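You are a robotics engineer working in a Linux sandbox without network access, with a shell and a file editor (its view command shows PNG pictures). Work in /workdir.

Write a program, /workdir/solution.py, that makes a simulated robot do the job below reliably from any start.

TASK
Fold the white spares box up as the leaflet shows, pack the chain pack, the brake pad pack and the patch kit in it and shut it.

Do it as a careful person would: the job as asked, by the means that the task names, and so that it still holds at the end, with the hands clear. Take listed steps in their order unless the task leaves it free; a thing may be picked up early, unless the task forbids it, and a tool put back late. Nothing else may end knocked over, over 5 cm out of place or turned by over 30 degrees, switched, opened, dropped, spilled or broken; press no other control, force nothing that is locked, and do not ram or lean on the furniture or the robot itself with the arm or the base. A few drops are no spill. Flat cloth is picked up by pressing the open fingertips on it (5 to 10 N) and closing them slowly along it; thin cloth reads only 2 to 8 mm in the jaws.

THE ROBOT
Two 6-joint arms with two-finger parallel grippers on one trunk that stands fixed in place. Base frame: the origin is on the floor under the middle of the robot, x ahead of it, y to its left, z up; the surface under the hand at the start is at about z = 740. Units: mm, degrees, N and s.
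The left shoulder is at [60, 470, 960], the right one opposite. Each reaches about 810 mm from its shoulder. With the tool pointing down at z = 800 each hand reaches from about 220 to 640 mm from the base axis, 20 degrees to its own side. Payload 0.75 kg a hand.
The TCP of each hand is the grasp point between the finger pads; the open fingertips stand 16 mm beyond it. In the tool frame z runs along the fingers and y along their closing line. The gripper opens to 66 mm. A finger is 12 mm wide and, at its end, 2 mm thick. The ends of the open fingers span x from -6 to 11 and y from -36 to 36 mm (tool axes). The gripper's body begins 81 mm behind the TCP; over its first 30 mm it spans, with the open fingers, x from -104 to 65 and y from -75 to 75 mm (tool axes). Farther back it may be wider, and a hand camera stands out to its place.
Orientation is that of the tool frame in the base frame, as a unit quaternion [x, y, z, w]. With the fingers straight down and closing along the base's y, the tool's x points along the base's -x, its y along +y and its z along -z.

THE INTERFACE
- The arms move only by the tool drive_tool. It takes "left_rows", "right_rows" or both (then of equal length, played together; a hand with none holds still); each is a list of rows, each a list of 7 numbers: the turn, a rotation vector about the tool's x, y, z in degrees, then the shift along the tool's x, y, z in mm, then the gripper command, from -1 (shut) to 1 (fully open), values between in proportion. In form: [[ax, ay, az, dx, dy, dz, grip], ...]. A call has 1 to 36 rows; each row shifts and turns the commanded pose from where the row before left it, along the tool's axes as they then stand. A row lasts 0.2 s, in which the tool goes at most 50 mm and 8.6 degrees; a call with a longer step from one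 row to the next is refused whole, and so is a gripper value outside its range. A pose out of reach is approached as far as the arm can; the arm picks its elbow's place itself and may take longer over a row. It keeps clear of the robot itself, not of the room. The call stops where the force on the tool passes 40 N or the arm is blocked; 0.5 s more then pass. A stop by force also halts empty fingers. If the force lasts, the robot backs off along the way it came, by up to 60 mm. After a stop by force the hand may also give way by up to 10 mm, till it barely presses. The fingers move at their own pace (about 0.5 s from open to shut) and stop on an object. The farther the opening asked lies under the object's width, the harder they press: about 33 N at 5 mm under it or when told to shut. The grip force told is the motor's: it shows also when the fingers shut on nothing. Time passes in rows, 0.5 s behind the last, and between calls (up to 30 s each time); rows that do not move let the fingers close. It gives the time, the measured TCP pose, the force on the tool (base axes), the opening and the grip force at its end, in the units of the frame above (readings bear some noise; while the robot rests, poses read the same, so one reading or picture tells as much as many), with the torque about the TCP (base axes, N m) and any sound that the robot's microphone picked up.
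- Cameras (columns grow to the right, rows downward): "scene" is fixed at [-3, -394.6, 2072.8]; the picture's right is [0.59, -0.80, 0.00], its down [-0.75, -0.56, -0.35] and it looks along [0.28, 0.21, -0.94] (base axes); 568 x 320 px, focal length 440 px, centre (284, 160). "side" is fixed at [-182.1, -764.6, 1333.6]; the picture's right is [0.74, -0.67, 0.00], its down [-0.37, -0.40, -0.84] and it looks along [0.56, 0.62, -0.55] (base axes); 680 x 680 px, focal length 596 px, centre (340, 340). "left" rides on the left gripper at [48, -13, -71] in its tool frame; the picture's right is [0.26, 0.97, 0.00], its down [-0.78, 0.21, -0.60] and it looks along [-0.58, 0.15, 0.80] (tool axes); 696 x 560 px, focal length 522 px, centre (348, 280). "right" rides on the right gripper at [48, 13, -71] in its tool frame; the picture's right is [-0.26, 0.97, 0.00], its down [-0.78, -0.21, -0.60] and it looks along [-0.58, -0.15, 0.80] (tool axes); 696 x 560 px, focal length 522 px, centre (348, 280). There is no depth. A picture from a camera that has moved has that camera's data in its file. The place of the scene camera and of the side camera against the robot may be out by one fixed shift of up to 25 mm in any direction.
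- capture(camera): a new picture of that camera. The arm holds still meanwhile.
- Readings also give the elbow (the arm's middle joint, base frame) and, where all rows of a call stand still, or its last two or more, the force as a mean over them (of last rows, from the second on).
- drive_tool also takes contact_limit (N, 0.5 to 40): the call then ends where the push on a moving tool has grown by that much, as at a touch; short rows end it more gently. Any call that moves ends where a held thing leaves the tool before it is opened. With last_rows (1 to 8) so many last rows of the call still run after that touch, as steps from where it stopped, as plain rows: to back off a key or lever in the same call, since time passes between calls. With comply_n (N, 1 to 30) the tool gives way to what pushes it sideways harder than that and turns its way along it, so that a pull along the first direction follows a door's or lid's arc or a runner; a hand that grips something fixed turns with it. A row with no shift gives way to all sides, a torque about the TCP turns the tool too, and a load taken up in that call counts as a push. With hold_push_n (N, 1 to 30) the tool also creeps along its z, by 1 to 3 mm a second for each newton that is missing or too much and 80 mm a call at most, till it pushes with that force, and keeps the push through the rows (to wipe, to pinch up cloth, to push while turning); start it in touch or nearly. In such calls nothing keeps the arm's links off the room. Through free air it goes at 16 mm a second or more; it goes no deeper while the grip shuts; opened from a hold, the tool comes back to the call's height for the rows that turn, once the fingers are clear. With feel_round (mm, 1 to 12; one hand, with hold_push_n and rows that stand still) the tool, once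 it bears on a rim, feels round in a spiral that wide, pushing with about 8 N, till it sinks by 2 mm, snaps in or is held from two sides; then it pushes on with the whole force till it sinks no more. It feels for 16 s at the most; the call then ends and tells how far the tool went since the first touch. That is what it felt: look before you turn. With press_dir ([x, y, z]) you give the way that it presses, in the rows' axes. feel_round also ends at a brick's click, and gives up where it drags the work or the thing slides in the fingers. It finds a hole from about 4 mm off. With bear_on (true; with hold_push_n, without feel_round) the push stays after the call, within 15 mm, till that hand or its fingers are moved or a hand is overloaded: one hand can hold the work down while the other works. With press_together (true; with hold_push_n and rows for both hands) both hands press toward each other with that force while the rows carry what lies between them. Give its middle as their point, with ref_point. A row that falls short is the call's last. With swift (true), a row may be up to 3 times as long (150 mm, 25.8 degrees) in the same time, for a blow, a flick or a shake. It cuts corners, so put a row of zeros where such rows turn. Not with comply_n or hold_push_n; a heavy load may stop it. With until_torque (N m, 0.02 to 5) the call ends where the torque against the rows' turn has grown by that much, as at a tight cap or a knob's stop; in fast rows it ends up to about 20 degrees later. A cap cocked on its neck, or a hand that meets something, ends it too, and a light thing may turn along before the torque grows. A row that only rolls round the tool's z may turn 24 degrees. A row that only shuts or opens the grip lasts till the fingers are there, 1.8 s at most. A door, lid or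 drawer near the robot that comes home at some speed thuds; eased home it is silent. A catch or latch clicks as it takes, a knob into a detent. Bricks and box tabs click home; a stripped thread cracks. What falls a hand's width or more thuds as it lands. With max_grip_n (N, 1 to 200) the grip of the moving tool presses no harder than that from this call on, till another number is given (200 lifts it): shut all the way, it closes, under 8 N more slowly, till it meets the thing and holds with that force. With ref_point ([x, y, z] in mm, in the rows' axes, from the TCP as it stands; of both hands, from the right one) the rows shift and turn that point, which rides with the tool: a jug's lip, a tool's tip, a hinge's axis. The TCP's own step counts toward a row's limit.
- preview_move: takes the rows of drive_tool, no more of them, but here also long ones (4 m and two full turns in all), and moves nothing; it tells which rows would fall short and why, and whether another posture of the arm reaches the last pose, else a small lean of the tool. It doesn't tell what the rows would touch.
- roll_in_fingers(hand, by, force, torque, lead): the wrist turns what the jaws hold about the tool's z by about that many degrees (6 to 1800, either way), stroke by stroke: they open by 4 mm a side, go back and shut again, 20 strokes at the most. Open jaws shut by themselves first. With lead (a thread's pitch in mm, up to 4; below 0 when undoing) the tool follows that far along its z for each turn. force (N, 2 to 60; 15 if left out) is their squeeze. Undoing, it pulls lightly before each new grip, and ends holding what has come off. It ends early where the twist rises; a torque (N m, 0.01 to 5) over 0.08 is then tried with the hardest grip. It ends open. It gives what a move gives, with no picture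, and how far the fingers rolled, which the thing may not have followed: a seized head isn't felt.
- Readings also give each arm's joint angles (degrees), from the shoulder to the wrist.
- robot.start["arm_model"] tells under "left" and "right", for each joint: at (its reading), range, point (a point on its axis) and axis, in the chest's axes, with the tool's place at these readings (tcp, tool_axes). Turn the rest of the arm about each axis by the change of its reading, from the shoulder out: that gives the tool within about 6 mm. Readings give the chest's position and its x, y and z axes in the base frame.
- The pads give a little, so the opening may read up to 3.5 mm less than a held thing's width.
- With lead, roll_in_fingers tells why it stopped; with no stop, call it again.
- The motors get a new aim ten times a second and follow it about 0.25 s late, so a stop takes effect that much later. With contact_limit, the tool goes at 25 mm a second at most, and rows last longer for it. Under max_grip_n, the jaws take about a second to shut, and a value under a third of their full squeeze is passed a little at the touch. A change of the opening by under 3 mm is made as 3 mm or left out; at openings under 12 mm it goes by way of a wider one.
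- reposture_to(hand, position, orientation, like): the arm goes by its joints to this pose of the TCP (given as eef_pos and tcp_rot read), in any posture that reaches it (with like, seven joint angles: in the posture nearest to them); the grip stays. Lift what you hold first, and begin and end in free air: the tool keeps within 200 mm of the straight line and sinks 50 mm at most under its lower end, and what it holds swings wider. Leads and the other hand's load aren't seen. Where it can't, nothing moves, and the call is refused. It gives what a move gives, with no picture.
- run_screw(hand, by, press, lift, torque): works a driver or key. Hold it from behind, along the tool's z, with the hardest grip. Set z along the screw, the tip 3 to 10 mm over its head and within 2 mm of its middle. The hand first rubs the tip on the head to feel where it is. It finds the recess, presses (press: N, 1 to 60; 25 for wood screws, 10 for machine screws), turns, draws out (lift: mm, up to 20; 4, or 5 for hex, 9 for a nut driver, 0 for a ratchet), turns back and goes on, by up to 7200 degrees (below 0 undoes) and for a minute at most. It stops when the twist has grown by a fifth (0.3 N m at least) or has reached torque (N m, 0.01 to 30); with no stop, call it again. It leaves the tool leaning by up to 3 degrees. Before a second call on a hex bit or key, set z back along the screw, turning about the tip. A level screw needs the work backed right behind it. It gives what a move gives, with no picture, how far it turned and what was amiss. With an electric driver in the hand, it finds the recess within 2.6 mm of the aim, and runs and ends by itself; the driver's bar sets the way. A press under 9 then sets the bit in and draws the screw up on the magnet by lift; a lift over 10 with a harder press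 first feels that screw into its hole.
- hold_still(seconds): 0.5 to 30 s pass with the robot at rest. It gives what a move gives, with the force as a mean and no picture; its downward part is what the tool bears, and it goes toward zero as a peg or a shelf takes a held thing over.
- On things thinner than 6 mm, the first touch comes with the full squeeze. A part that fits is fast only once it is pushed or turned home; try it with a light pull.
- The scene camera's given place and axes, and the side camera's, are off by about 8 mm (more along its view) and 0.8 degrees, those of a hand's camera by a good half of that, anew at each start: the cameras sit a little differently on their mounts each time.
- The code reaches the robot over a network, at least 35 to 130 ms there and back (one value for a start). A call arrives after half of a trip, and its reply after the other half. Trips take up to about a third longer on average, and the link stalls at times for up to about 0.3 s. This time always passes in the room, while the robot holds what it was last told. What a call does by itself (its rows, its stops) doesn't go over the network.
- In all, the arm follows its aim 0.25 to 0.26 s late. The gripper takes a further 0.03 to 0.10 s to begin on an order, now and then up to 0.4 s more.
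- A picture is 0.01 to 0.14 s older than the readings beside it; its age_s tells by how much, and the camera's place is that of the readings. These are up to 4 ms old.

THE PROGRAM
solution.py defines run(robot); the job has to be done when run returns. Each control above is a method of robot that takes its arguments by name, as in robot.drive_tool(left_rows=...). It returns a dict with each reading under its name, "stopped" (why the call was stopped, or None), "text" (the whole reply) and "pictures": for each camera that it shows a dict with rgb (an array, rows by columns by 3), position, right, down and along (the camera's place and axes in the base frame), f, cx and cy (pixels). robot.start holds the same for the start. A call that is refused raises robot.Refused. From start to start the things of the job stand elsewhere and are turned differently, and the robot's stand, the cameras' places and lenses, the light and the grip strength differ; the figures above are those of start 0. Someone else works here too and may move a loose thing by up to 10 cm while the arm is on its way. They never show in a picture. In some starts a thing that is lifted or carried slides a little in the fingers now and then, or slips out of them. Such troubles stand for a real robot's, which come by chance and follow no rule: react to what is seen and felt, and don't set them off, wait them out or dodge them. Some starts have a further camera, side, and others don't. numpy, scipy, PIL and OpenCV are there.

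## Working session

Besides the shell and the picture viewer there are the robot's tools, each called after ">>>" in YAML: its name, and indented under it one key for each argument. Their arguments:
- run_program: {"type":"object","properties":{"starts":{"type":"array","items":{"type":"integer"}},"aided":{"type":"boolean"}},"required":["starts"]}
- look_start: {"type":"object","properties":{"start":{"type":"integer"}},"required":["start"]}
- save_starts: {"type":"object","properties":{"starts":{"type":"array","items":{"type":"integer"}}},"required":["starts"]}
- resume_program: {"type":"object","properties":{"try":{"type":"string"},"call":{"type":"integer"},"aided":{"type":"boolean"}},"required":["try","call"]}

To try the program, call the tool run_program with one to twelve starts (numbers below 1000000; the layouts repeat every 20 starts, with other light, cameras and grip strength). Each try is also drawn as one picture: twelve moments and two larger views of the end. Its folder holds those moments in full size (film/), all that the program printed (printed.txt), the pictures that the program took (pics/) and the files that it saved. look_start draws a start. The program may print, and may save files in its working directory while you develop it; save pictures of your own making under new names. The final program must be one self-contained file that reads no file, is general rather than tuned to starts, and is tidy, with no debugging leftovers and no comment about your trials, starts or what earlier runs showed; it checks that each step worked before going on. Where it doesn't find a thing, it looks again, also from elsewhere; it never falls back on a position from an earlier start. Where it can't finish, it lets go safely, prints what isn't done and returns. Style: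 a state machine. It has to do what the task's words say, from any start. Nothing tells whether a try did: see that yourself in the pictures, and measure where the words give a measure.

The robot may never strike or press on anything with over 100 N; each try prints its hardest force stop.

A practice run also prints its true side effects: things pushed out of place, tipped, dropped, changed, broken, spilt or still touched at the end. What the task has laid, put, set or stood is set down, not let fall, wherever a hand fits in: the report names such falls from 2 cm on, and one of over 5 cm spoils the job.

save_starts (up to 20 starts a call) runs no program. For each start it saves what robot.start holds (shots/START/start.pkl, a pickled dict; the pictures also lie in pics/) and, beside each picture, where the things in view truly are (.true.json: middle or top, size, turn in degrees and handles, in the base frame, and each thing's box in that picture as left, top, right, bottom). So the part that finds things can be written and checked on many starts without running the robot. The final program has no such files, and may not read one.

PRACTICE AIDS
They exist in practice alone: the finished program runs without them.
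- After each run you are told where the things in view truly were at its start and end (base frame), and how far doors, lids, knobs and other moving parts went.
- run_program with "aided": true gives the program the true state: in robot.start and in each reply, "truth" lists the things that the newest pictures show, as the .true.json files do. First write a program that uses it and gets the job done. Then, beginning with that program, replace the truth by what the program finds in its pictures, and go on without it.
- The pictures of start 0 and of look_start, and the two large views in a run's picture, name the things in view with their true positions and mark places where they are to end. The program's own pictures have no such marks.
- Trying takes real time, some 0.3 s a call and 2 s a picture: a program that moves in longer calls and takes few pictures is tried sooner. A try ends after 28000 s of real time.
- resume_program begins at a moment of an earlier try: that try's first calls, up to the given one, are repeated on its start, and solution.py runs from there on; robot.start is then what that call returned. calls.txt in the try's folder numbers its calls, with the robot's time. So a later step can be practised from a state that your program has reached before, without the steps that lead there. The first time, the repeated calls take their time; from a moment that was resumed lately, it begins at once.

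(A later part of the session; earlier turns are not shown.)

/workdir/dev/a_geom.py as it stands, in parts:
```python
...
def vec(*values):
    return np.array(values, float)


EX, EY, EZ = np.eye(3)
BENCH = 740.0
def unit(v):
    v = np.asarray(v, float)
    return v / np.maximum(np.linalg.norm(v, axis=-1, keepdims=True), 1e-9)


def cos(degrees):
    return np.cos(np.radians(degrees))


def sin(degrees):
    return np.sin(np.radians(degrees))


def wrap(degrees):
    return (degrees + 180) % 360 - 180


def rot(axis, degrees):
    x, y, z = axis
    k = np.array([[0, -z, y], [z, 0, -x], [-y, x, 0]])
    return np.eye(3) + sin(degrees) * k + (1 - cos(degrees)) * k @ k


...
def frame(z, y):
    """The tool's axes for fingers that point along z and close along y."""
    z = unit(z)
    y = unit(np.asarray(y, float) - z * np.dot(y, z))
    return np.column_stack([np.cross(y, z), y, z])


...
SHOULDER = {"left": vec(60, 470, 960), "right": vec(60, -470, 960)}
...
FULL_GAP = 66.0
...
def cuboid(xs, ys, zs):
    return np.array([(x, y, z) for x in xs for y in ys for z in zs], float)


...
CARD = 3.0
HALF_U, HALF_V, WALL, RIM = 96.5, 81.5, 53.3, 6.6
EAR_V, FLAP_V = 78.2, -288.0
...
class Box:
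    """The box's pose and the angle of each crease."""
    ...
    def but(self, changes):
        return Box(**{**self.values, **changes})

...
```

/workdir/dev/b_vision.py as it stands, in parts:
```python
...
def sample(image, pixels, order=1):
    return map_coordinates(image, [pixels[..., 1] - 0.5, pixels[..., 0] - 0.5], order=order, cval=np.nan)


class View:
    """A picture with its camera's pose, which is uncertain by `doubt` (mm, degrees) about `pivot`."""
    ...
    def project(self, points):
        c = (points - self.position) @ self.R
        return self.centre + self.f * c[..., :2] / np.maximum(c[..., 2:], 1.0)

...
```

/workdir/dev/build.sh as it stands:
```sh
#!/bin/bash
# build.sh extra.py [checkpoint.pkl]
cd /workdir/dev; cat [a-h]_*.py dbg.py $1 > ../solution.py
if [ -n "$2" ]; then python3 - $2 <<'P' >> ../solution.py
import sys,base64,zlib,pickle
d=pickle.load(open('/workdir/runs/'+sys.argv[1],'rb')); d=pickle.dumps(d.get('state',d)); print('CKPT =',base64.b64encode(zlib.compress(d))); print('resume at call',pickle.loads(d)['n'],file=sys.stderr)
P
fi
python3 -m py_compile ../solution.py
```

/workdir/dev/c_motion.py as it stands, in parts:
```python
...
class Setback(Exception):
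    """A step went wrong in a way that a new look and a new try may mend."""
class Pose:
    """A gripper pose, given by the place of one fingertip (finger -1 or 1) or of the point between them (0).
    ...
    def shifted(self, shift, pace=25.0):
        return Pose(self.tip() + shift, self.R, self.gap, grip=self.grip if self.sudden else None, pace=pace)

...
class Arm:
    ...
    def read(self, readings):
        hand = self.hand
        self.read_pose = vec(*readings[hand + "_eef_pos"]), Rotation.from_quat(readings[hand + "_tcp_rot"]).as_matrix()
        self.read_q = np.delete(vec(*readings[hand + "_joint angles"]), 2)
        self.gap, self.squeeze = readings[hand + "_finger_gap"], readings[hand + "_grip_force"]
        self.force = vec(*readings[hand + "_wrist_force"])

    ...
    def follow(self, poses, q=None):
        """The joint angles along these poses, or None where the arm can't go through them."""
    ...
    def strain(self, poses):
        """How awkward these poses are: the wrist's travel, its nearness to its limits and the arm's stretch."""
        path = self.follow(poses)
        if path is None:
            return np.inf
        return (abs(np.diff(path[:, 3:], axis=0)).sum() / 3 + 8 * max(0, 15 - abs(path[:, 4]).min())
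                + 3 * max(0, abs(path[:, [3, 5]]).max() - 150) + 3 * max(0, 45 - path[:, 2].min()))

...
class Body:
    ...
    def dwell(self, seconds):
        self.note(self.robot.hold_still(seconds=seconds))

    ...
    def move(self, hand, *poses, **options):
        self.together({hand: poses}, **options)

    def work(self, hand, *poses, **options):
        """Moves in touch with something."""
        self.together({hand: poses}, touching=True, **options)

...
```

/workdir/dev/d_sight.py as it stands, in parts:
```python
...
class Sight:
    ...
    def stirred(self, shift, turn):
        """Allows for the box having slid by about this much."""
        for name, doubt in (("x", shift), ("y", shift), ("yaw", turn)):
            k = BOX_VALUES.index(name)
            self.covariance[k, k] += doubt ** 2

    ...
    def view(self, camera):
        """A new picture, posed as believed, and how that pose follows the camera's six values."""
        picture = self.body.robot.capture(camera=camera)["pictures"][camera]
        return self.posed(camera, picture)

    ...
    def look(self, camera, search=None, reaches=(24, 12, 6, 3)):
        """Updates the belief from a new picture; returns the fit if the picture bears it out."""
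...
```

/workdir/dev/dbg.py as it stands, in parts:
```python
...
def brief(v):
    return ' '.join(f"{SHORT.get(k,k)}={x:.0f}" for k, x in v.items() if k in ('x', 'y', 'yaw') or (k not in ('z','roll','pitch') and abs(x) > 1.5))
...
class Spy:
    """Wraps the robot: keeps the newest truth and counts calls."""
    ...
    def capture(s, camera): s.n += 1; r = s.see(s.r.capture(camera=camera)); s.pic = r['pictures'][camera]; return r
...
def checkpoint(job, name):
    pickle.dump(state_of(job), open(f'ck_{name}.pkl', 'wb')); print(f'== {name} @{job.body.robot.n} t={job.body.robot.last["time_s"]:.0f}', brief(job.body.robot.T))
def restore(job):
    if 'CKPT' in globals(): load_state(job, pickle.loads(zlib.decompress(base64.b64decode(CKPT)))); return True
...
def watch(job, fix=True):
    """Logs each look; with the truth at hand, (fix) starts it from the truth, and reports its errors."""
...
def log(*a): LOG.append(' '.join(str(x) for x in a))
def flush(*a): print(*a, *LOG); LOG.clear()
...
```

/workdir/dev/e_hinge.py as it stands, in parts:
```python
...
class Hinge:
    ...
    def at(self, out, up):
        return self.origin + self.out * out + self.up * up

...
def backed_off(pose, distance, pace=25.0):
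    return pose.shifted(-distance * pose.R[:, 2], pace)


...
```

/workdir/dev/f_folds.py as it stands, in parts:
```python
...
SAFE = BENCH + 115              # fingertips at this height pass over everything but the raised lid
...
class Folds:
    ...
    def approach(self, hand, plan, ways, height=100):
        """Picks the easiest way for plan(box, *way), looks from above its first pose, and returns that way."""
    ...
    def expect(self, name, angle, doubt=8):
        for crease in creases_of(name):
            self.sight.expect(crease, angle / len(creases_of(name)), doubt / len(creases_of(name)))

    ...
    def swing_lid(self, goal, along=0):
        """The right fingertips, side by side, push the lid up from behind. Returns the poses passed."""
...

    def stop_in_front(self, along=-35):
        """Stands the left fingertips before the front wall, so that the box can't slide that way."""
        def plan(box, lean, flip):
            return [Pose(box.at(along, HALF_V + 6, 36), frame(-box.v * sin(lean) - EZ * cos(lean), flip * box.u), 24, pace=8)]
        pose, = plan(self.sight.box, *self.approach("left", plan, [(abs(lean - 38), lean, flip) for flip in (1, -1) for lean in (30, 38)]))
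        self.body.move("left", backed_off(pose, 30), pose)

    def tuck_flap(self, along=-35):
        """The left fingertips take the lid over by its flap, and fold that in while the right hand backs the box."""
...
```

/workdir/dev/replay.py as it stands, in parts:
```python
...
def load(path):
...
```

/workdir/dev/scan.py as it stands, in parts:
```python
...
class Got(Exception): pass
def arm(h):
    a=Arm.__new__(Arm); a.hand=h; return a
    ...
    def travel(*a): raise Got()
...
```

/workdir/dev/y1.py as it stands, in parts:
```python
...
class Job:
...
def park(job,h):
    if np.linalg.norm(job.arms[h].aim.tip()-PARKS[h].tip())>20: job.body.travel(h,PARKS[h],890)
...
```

View /tmp/a.png

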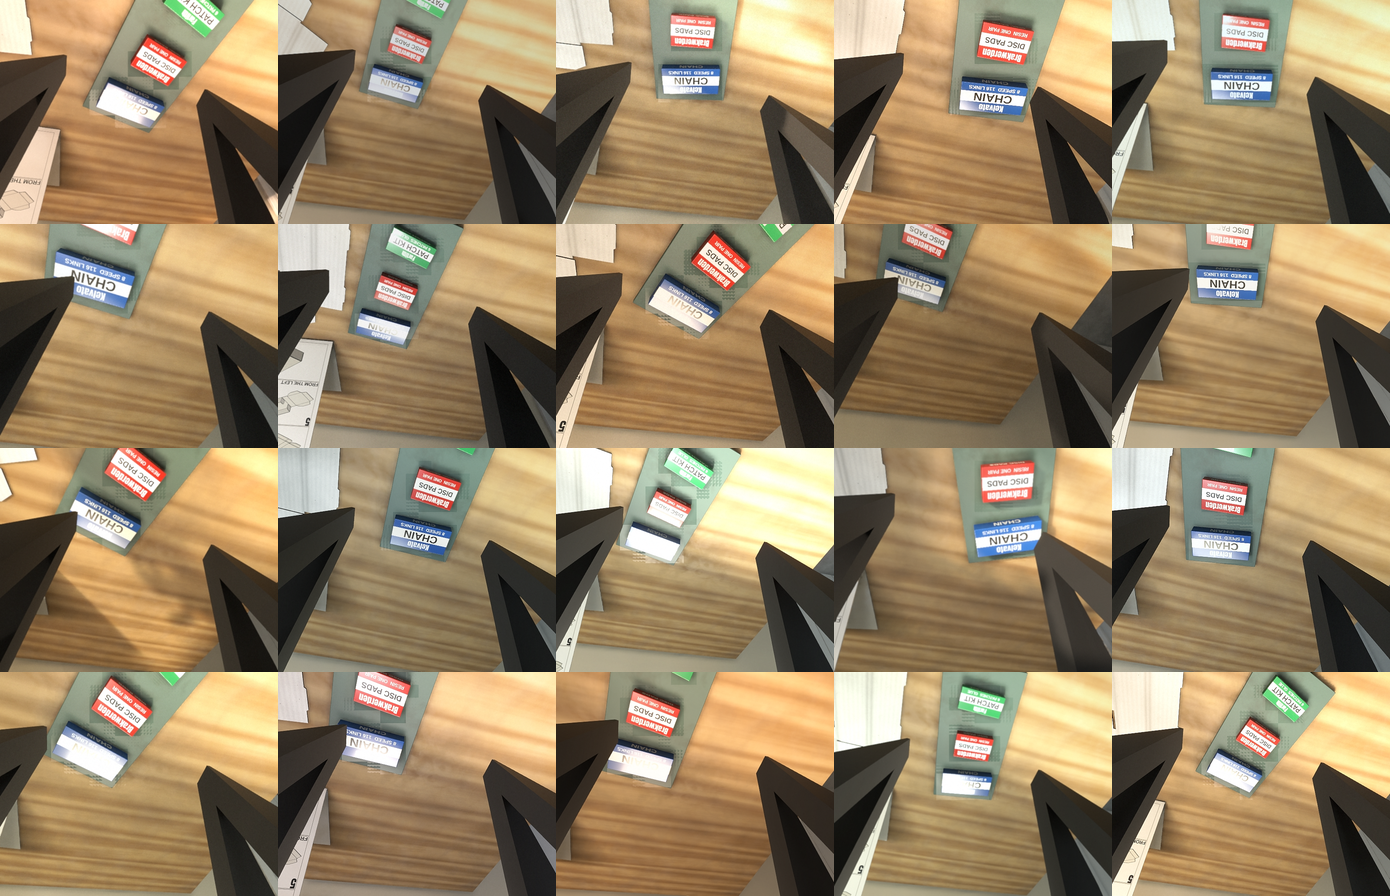

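```bash
cd /workdir; python3 - <<'P'
import pickle,numpy as np,json,cv2
from PIL import Image
d=json.load(open('shots/0/pics/000_scene.true.json')); print(type(d), list(d)[:5])
T=d['things'] if isinstance(d,dict) else d
for t in T:
    if 'white' not in t['name']: print(t)
rows=[]
for cam in ('scene','left'):
  for k in range(20):
    s=pickle.load(open(f'shots/{k}/start.pkl','rb')); rgb=s['pictures'][cam]['rgb']
    L=cv2.GaussianBlur(np.log(rgb.astype(np.float32)+12),(0,0),0.8); r,g,b=np.moveaxis(L,2,0)
    S={'chain':b-np.maximum(r,g-0.0)*0.5-0.5*r,'brake':r-g-1.5*np.maximum(g-b,0),'patch':g-np.maximum(r,b)}
    d=json.load(open(f'shots/{k}/pics/000_{cam}.true.json')); T=d['things']
    out=''
    for n,sc in S.items():
        t=[t for t in T if t['name'].startswith(n)]
        m=np.ones(sc.shape,bool); inside=np.nan
        if t:
            key=[x for x in t[0] if 'box' in x or 'pix' in x][0]; l,tp,rt,bt=map(int,t[0][key]); m[max(0,tp-3):bt+3,max(0,l-3):rt+3]=False
            inside=np.percentile(sc[max(0,tp):bt+1,max(0,l):rt+1],85)
        sc2=cv2.erode(sc,np.ones((3,3) if cam=='scene' else (5,5)))
        out+=f' {n} {inside:.2f}/{sc2[m].max():.2f}'
    print(cam,k,out)
P
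```

```text
<class 'dict'> ['time_s', 'things']
{'name': 'chain pack', 'centre': [496.0, 101.0, 759.0], 'size': [105.0, 52.0, 20.0], 'yaw': -104.0, 'tilt': 0, 'foot_top_z': [749.0, 769.0], 'box': [233, 83, 264, 116]}
{'name': 'brake pad pack', 'centre': [411.0, 125.0, 758.0], 'size': [70.0, 48.0, 18.0], 'yaw': -108.0, 'tilt': 0, 'foot_top_z': [749.0, 767.0], 'box': [215, 102, 239, 126]}
{'name': 'patch kit', 'centre': [329.0, 148.0, 758.0], 'size': [75.0, 36.0, 19.0], 'yaw': -111.0, 'tilt': 0, 'foot_top_z': [749.0, 768.0], 'box': [195, 116, 216, 141]}
{'name': 'spares board', 'centre': [411.0, 125.0, 744.0], 'size': [140.0, 280.0, 9.0], 'yaw': -106.0, 'tilt': 0, 'foot_top_z': [740.0, 749.0], 'box': [181, 78, 273, 155]}
scene 0  chain 0.19/-0.05 brake 0.22/0.04 patch 0.28/0.06
scene 1  chain 0.35/0.04 brake 0.18/0.19 patch 0.28/0.10
scene 2  chain 0.40/0.01 brake 0.22/-0.01 patch 0.29/0.12
scene 3  chain 0.21/0.48 brake -0.01/0.10 patch 0.26/0.13
scene 4  chain 0.09/0.03 brake 0.15/0.04 patch 0.29/0.15
scene 5  chain 0.07/0.06 brake 0.13/0.02 patch 0.25/0.13
scene 6  chain 0.56/0.06 brake 0.57/0.10 patch 0.39/0.11
scene 7  chain 0.13/0.01 brake 0.21/0.05 patch 0.27/0.08
scene 8  chain 0.34/0.01 brake 0.26/-0.01 patch 0.35/0.10
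scene 9  chain 0.33/0.06 brake 0.20/0.07 patch 0.28/0.10Traceback (most recent call last):
  File "<stdin>", line 19, in <module>
IndexError: list index out of range
```

```bash
cd /workdir/dev; cat > b_wpacks.py <<'P'


# ---------------------------------------------------------------- finding the packs

PACKS = {"chain pack": vec(105, 52, 20), "patch kit": vec(75, 36, 19), "brake pad pack": vec(70, 48, 18)}
BOARD, FLOOR = BENCH + 9, BENCH + CARD


class Pack:
    """A pack that lies flat: the middle of its underside, and the direction of its length."""

    def __init__(self, name, foot, yaw, score=0.0):
        self.name, self.size, self.foot, self.yaw, self.score = name, PACKS[name], foot, yaw, score
        self.R = rot(EZ, yaw)

    def corners(self):
        return self.foot + cuboid((-0.5, 0.5), (-0.5, 0.5), (0, 1)) * self.size @ self.R.T

    def outline(self, eye):
        """Points on the edges seen from the eye, the way out of the pack at each, and which lie on its silhouette."""
        points, outward, rim = [], [], []
        for axis, side in ((0, 1), (0, -1), (1, 1), (1, -1)):
            out, along = side * self.R[:, axis], self.R[:, 1 - axis]
            line = self.foot + out * self.size[axis] / 2 + along * self.size[1 - axis] * np.linspace(-0.44, 0.44, 10)[:, None]
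            face_shows = unit(eye - line[5]) @ out > 0.12
            for height in (self.size[2], 0)[:1 + face_shows]:
                points += list(line + height * EZ)
                outward += [out] * len(line)
                rim += [height == 0 or not face_shows] * len(line)
        return np.array(points), np.array(outward), np.array(rim)


def tint(view, name):
    """How much each pixel has this pack's colour (0 to 1), and the picture in logarithms."""
    logs = cv2.GaussianBlur(np.log(view.rgb + 12), (0, 0), 0.8)
    r, g, b = np.moveaxis(logs, 2, 0)
    lead = {"chain pack": np.minimum(b - r, 2 * (b - g) + 0.05) - 0.04, "patch kit": g - np.maximum(r, b) - 0.12,
            "brake pad pack": r - g - 1.5 * np.maximum(g - b, 0) - 0.06}[name]
    return np.clip(lead / 0.3, 0, 1) * (view.hidden == 0), logs


def spot_pack(view, name):
    """Where on the bench this pack's colour is thickest, or None."""
    grid = cuboid(np.arange(170, 720, 3.0), np.arange(-560, 560, 3.0), (BOARD + 12,))
    share = np.nan_to_num(sample(tint(view, name)[0], view.project(grid)))
    rows = len(np.unique(grid[:, 0]))
    share = cv2.GaussianBlur(share.reshape(rows, -1), (0, 0), PACKS[name][0] / 12).ravel()
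    return grid[share.argmax()] if share.max() > 0.04 else None


def fit_pack(view, name, spot, levels):
    """The pack near this spot whose edges and colour fit the picture best, lying at one of these levels."""
    colour, logs = tint(view, name)
    layers = np.dstack([logs, colour])
    layers[view.hidden > 0] = np.nan

    def best(pack, step, steps, turns):
        blurred = np.pad(cv2.GaussianBlur(layers, (0, 0), 0.4 * step * view.f / np.linalg.norm(spot - view.position)),
                         ((1, 1), (1, 1), (0, 0)), constant_values=np.nan)
        shifts = cuboid(*[step * np.arange(-steps, steps + 1)] * 2, (0,))
        found = []
        for turn in turns:
            points, outward, rim = Pack(name, pack.foot, pack.yaw + turn).outline(view.position)
            pixels = (view.project(points + side * outward + shifts[:, None]).astype(int) + 1 for side in (-step - 0.3, step + 0.3))
            within, without = (blurred[p[..., 1].clip(0, blurred.shape[0] - 1), p[..., 0].clip(0, blurred.shape[1] - 1)] for p in pixels)
            edge = np.tanh(2 * np.linalg.norm((within - without)[..., :3], axis=2))
            scores = np.nan_to_num(edge + 0.5 * within[..., 3] - without[..., 3] * rim, nan=0.3).mean(1)
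            found.append(Pack(name, pack.foot + shifts[scores.argmax()], pack.yaw + turn, scores.max()))
        return max(found, key=lambda p: p.score)

    def at_level(pack, level):
        ray = pack.foot + pack.size[2] * EZ - view.position
        return Pack(name, pack.foot + ray * (level - pack.foot[2]) / ray[2], pack.yaw)
    rough = best(Pack(name, vec(*spot[:2], levels[0]), 0), 3.0, 8, np.arange(0, 180, 6))
    closer = (best(at_level(rough, level), 1.3, 4, np.arange(-4.5, 5, 1.5)) for level in levels)
    return max((best(pack, 0.6, 2, (-0.8, 0, 0.8)) for pack in closer), key=lambda p: p.score)
P
cat > /tmp/t.py <<'P'
exec(open('/workdir/dev/scan.py').read())
import json,time
ims=[]
for k in range(20):
    s=pickle.load(open(f'/workdir/shots/{k}/start.pkl','rb')); out=''
    for cam in ('scene','left'):
        p=s['pictures'][cam]; v=View(p,np.column_stack([p[x] for x in ('right','down','along')]),p['position'])
        T={t['name']:t for c in ('left','scene') for t in json.load(open(f'/workdir/shots/{k}/pics/000_{c}.true.json'))['things']}
        im=p['rgb'].copy()
        for n in PACKS:
            sp=spot_pack(v,n)
            if cam=='scene': out+=f" {n[:5]} {'-' if sp is None else round(np.linalg.norm((sp-T[n]['centre'])[:2])) if n in T else '?'}"; continue
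            if sp is None: out+=' none'; continue
            t0=time.time(); P=fit_pack(v,n,sp,(BOARD,BENCH,BOARD+9)); out+=f' {P.score:.2f}@{P.foot[2]:.0f}'
            for q in v.project(P.outline(v.position)[0]): cv2.circle(im,(int(q[0]),int(q[1])),2,(255,0,255),-1)
    print(k,out,f'{time.time()-t0:.2f}s'); ims.append(Image.fromarray(im[:340,130:530]).resize((300,255),Image.LANCZOS))
W=Image.new('RGB',(300*5,255*4))
for k,i in enumerate(ims): W.paste(i,(k%5*300,k//5*255))
W.save('/tmp/a.png')
P
python3 /tmp/t.py
```

```text
0  chain 17 patch 7 brake 30 0.40@740 0.71@749 1.10@749 0.14s
1  chain 9 patch 7 brake 17 1.03@740 0.55@749 1.03@740 0.13s
2  chain 26 patch 18 brake 35 1.12@749 none 1.07@749 0.15s
3  chain 49 patch 50 brake 54 1.11@749 none 1.13@749 0.13s
4  chain 9 patch 16 brake 3 1.04@758 none 1.05@749 0.12s
5  chain 53 patch 13 brake 37 0.97@749 none 0.43@758 0.13s
6  chain 6 patch 5 brake 8 0.99@740 0.95@749 1.06@749 0.14s
7  chain 37 patch 31 brake 18 0.95@740 0.43@749 1.26@749 0.13s
8  chain 32 patch 14 brake 23 0.95@749 none 0.87@749 0.13s
9  chain 17 patch 28 brake 28 1.07@740 none 0.80@749 0.11s
10  chain - patch 48 brake 37 0.93@749 none 1.16@749 0.11s
11  chain 23 patch 24 brake 7 1.00@749 0.40@758 1.12@749 0.12s
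12  chain 15 patch 3 brake 19 0.67@758 0.80@749 0.95@740 0.13s
13  chain 19 patch 29 brake 13 0.88@758 none 1.03@749 0.11s
14  chain 17 patch 19 brake 14 1.13@758 none 1.19@749 0.12s
15  chain 18 patch 6 brake 17 0.96@758 0.37@758 1.16@758 0.15s
16  chain 34 patch 41 brake 26 0.91@740 none 1.00@749 0.13s
17  chain 8 patch 17 brake 15 0.85@740 0.40@749 1.21@749 0.13s
18  chain 21 patch 19 brake 32 0.87@740 0.84@749 1.06@740 0.13s
19  chain 45 patch 46 brake 15 1.05@749 1.07@749 1.09@749 0.17s
```

View /tmp/a.png

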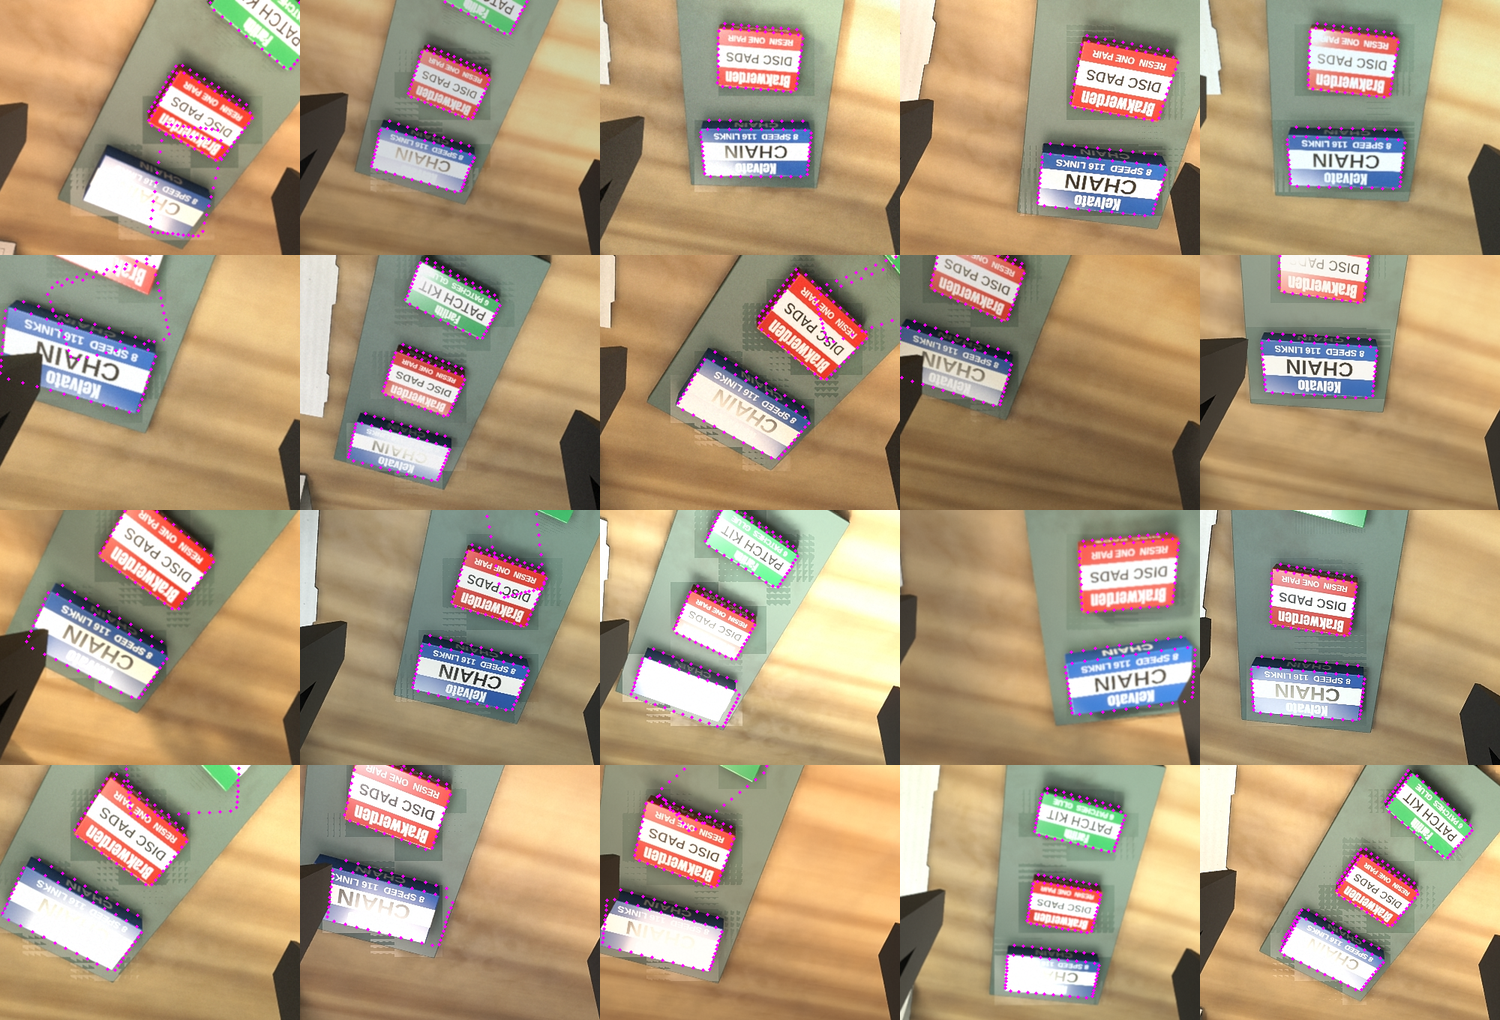

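```bash
cd /workdir/dev; python3 - <<'P'
s=open('b_wpacks.py').read()
s=s.replace("3.0, 8, np.arange(0, 180, 6))","3.0, int(PACKS[name][0] / 7.5), np.arange(0, 180, 6))")
open('b_wpacks.py','w').write(s)
s=open('f_folds.py').read()
a=s.index('    def stop_in_front')
s=s[:a]+'''    def tuck_flap(self):
        """The left fingertips take the lid over by its flap, and fold that in while the right hand backs the box."""
        def plan(box, lean):
            R = frame(-box.v * sin(lean) - EZ * cos(lean), -box.u)
            rest = box["flap"]
            path = [(box["lid"] - 6, rest, 0), (63, rest + 8, 1), (64, (rest + 112) / 2, 3), (66, 108, 6), (72, 108, 6), (78, 104, 6)]
            return [Pose(box.but({"lid": lid, "flap": flap}).at(0, FLAP_V - 24, 0, "flap"), R, 40, push=-push * box.v - 2 * EZ * (push > 0), pace=6)
                    for lid, flap, push in path]
        poses = plan(self.sight.box, *self.approach("left", plan, [(abs(lean - 38), lean) for lean in (30, 38)], 50))
        def show(k): self.body.robot.capture(camera='side'); T = self.body.robot.T; log('\\n', k, brief({k: T[k] for k in ('x','y','yaw','tilt','back','lid','flap','far wing','near wing')}), self.arms['left'].force, self.arms['right'].force, self.body.heard) #dev
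        self.body.move("left", poses[0])
        self.body.work("left", poses[1])
        show(1) #dev
        box, R = self.sight.box, self.arms["right"].aim.R
        stop = Pose(box.at(0, -HALF_V - 3, 38), R, 30, pace=5)
        self.body.move("right", self.arms["right"].aim.shifted(20 * EZ - 10 * box.v), stop.shifted(85 * EZ - 25 * box.v), stop.shifted(-15 * box.v))
        self.body.work("right", stop)
        show(2) #dev
        self.body.work("left", *poses[2:4])
        show(3) #dev
        self.body.work("left", *poses[4:])
        show(4) #dev
        self.sight.expect("lid", 80, 4)
        self.sight.expect("flap", 98, 4)
        self.body.move("left", poses[-1].shifted(25 * box.v + 8 * EZ, 10), poses[-1].shifted(25 * box.v + 60 * EZ))
        show(5) #dev
        top = Pose(box.at(0, 50, WALL + CARD), poses[0].R, 40, pace=8)
        self.body.move("left", top.shifted(55 * EZ))
        self.body.work("left", top, Pose(top.tip(), top.R, 40, push=-10 * EZ))
        self.body.dwell(5)
        show(6) #dev
        self.body.move("left", top.shifted(60 * EZ))
        self.body.move("right", stop.shifted(-30 * box.v), stop.shifted(-30 * box.v + 100 * EZ))
        self.body.dwell(5)
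        show(7) #dev
'''
open('f_folds.py','w').write(s)
P
cat > g_pack.py <<'P'


# ---------------------------------------------------------------- packing

BERTHS = {"chain pack": (54, 0), "patch kit": (-62, 8), "brake pad pack": (-8, 8)}
GRIP_DEPTH, GENTLE = 11, 12
OVER_WALLS = BENCH + 92         # with the fingertips this high, a held pack passes over the box's walls


def gripping(pack, tilt, gap, toward, **options):
    """The left hand across a pack's width, leaning along it toward this side, its larger camera underneath."""
    along = pack.R[:, 0] * np.sign(pack.R[:, 0] @ toward)
    return Pose(pack.foot + (pack.size[2] - GRIP_DEPTH) * EZ, frame(-along * sin(tilt) - EZ * cos(tilt), np.cross(EZ, along)),
                gap, **options)


class Packing:
    """Finding the packs and moving them with the left hand."""

    def __init__(self, body, sight):
        self.body, self.sight, self.arm = body, sight, body.arms["left"]

    def seen_in(self, view, name):
        spot = spot_pack(view, name)
        if spot is None:
            return None
        within = (abs((spot - self.sight.box.origin) @ self.sight.box.R)[:2] < (HALF_U, HALF_V)).all()
        pack = fit_pack(view, name, spot, (FLOOR,) if within else (BOARD, BENCH))
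        t = self.body.robot.things.get(name) #dev
        if t: log(f'{name[:5]} {pack.score:.2f}', pack.foot - vec(*t['centre'][:2], t['foot_top_z'][0]), f"{wrap(2 * (pack.yaw - t['yaw'])) / 2:.0f}") #dev
        return pack if pack.score > 0.68 else None

    def look_from(self, pose):
        self.body.travel("left", pose, SAFE)
        return self.sight.view("left")[0]

    def find(self, name):
        """Looks for a pack with the scene camera and then closely, from several sides if need be."""
        spot = spot_pack(self.sight.view("scene")[0], name)
        spots = [] if spot is None else [(spot, turn) for turn in (0, 40, -40)]
        spots += [(vec(x, y, BOARD + 70), 0) for y in (100, 260, -80) for x in (430, 310)]
        for spot, turn in spots:
            guess = Pack(name, vec(*spot[:2], BOARD), 90 + turn)
            pose = gripping(guess, 25, FULL_GAP, EY).shifted((spot[2] - BOARD + 110) * EZ)
            if self.arm.follow([pose]) is not None:
                pack = self.seen_in(self.look_from(pose), name)
                if pack:
                    return pack
        raise Setback(f"the {name} is not to be seen")

    def setting_down(self, name, tilt, u, v):
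        """The hand's pose at a berth. Next to a side wall the pack is tipped, to keep the outer finger off the wall."""
        box, size = self.sight.box, PACKS[name]
        level = gripping(Pack(name, box.at(u, v, CARD), box["yaw"] + 90), tilt, size[1], box.v)
        side = np.sign(u) * (abs(u) > 40)
        edge, turn = box.at(u - side * size[1] / 2, v, CARD), rot(box.v, -15 * side)
        return Pose(edge + turn @ (level.tip() - edge), turn @ level.R, size[1], grip=0)

    def pick(self, name, berth):
        """Takes a pack in the way that suits its berth, and lifts it. Returns the hand's tilt."""
        pack = self.find(name)
        for _ in range(3):
            gap, toward = min(FULL_GAP, pack.size[1] + 18), unit(SHOULDER["left"] - pack.foot) + EY
            tilt = min((22, 28), key=lambda t: t + sum(self.arm.strain([pose.shifted(80 * EZ), pose]) for pose in (
                gripping(pack, t, gap, toward), self.setting_down(name, t, *berth))))
            above = gripping(pack, tilt, gap, toward).shifted(80 * EZ)
            again = self.seen_in(self.look_from(above), name) or self.find(name)
            moved, pack = np.linalg.norm(again.foot - pack.foot), again
            if moved < 20:
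                break
        pose = gripping(pack, tilt, gap, toward, pace=10)
        self.body.move("left", pose.shifted(25 * EZ), pose)
        self.body.work("left", Pose(pose.tip(), pose.R, gap, grip=0), max_grip_n=GENTLE)
        log(f'g{self.arm.gap:.1f}') #dev
        if not -5 < self.arm.gap - pack.size[1] < 3:
            self.body.work("left", Pose(pose.tip(), pose.R, gap, grip=gap), pose.shifted(80 * EZ))
            raise Setback(f"the {name} is not squarely between the fingers")
        self.body.work("left", Pose(np.r_[pose.tip()[:2], OVER_WALLS], pose.R, pack.size[1], grip=0, pace=15))
        return tilt

    def put(self, name, tilt, berth):
        width = PACKS[name][1]
        down = self.setting_down(name, tilt, *berth)
        self.body.travel("left", down.shifted((OVER_WALLS - down.tip()[2]) * EZ), OVER_WALLS)
        self.sight.look("right")
        down = self.setting_down(name, tilt, *berth)
        self.body.move("left", down.shifted(70 * EZ), down.shifted(22 * EZ, 12))
        log('err', self.sight.box.R.T @ (self.arm.pose().tip() - down.tip())) #dev
        self.body.work("left", down.shifted(-0.5 * EZ, 6))
        log('err', self.sight.box.R.T @ (self.arm.pose().tip() - down.tip()), f'g{self.arm.gap:.1f}') #dev
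        released = Pose(down.tip(), down.R, width + 5, grip=width + 5)
        self.body.work("left", released, released)
        self.sight.stirred(1.5, 0.7)
        self.body.move("left", backed_off(released, 20, 8), backed_off(released, 20).shifted(70 * EZ))

    def observe(self):
        """Puts the right hand where its camera looks into the box, over the lid."""
        box = self.sight.box
        self.body.travel("right", Pose(box.at(0, -215, 250), frame(-EZ, box.u), FULL_GAP), BENCH + 250)

    def inventory(self):
        """The packs that lie in the box, as seen from above."""
        box = self.sight.box
        tip = box.at(0, 0, 165)
        self.body.travel("left", Pose(tip, frame(-box.v * sin(28) - EZ * cos(28), -box.u), FULL_GAP), SAFE)
        self.sight.look("left")
        view = self.sight.view("left")[0]
        return {name: pack for name in PACKS for pack in [self.seen_in(view, name)] if pack}
P
cat >> y0.py <<'P'
def in_box(job):
    T=job.body.robot.T; b=Box(x=T['x'],y=T['y'],yaw=T['yaw'])
    return ' '.join(f"{n[:5]}{(b.R.T@(vec(*t['centre'])-b.origin)).round()}{wrap(2*(t['yaw']-T['yaw']-90))/2:.0f}/{t['tilt']}" for n in PACKS for t in [job.body.robot.things.get(n)] if t)
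def st_pack(job):
    P=Packing(job.body,job.sight); P.observe()
    for n in PACKS:
        tilt=P.pick(n,BERTHS[n]); P.put(n,tilt,BERTHS[n]); P.inventory(); flush(tilt,in_box(job),'\n  ')
    checkpoint(job,'packed'); return True
P
cat y0.py > y1.py; cat >> y1.py <<'P'
def run(robot):
    job=Job(Spy(robot)); watch(job); r=job.body.robot; F=job.folds
    restore(job); T=r.T; r.capture(camera='scene')
    try:
        st_pack(job); park(job,'left')
        F.swing_lid(148); r.capture(camera='scene'); flush()
        checkpoint(job,'lowered')
        if T['back']>80 and T['lid']>45 and abs(T['yaw'])<12: F.tuck_flap()
    finally: flush()
P
cat > /tmp/s.py <<'P'
exec(open('scan.py').read())
import types
for x,y in ((352,-121),(330,-118),(315,-118)):
    P=Packing.__new__(Packing); P.sight=types.SimpleNamespace(box=Box(x=x,y=y,yaw=-3)); A=arm('left')
    print(x,y,[[round(min(999,A.strain([p.shifted(80*EZ),p]))) for t in (22,28) for p in [P.setting_down(n,t,*BERTHS[n])]] for n in PACKS], arm('right').strain([Pose(P.sight.box.at(0,-215,250),frame(-EZ,P.sight.box.u),66)]), frame(-EZ,EX)[:,0])
P
python3 /tmp/s.py; ./build.sh y1.py 057_start0/ck_raised.pkl
```

```text
352 -121 [[30, 4], [7, 5], [7, 5]] 0.0 [0. 1. 0.]
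330 -118 [[3, 4], [5, 6], [4, 5]] 0.0 [0. 1. 0.]
315 -118 [[3, 4], [5, 6], [5, 6]] 0.0 [0. 1. 0.]resume at call 364
```

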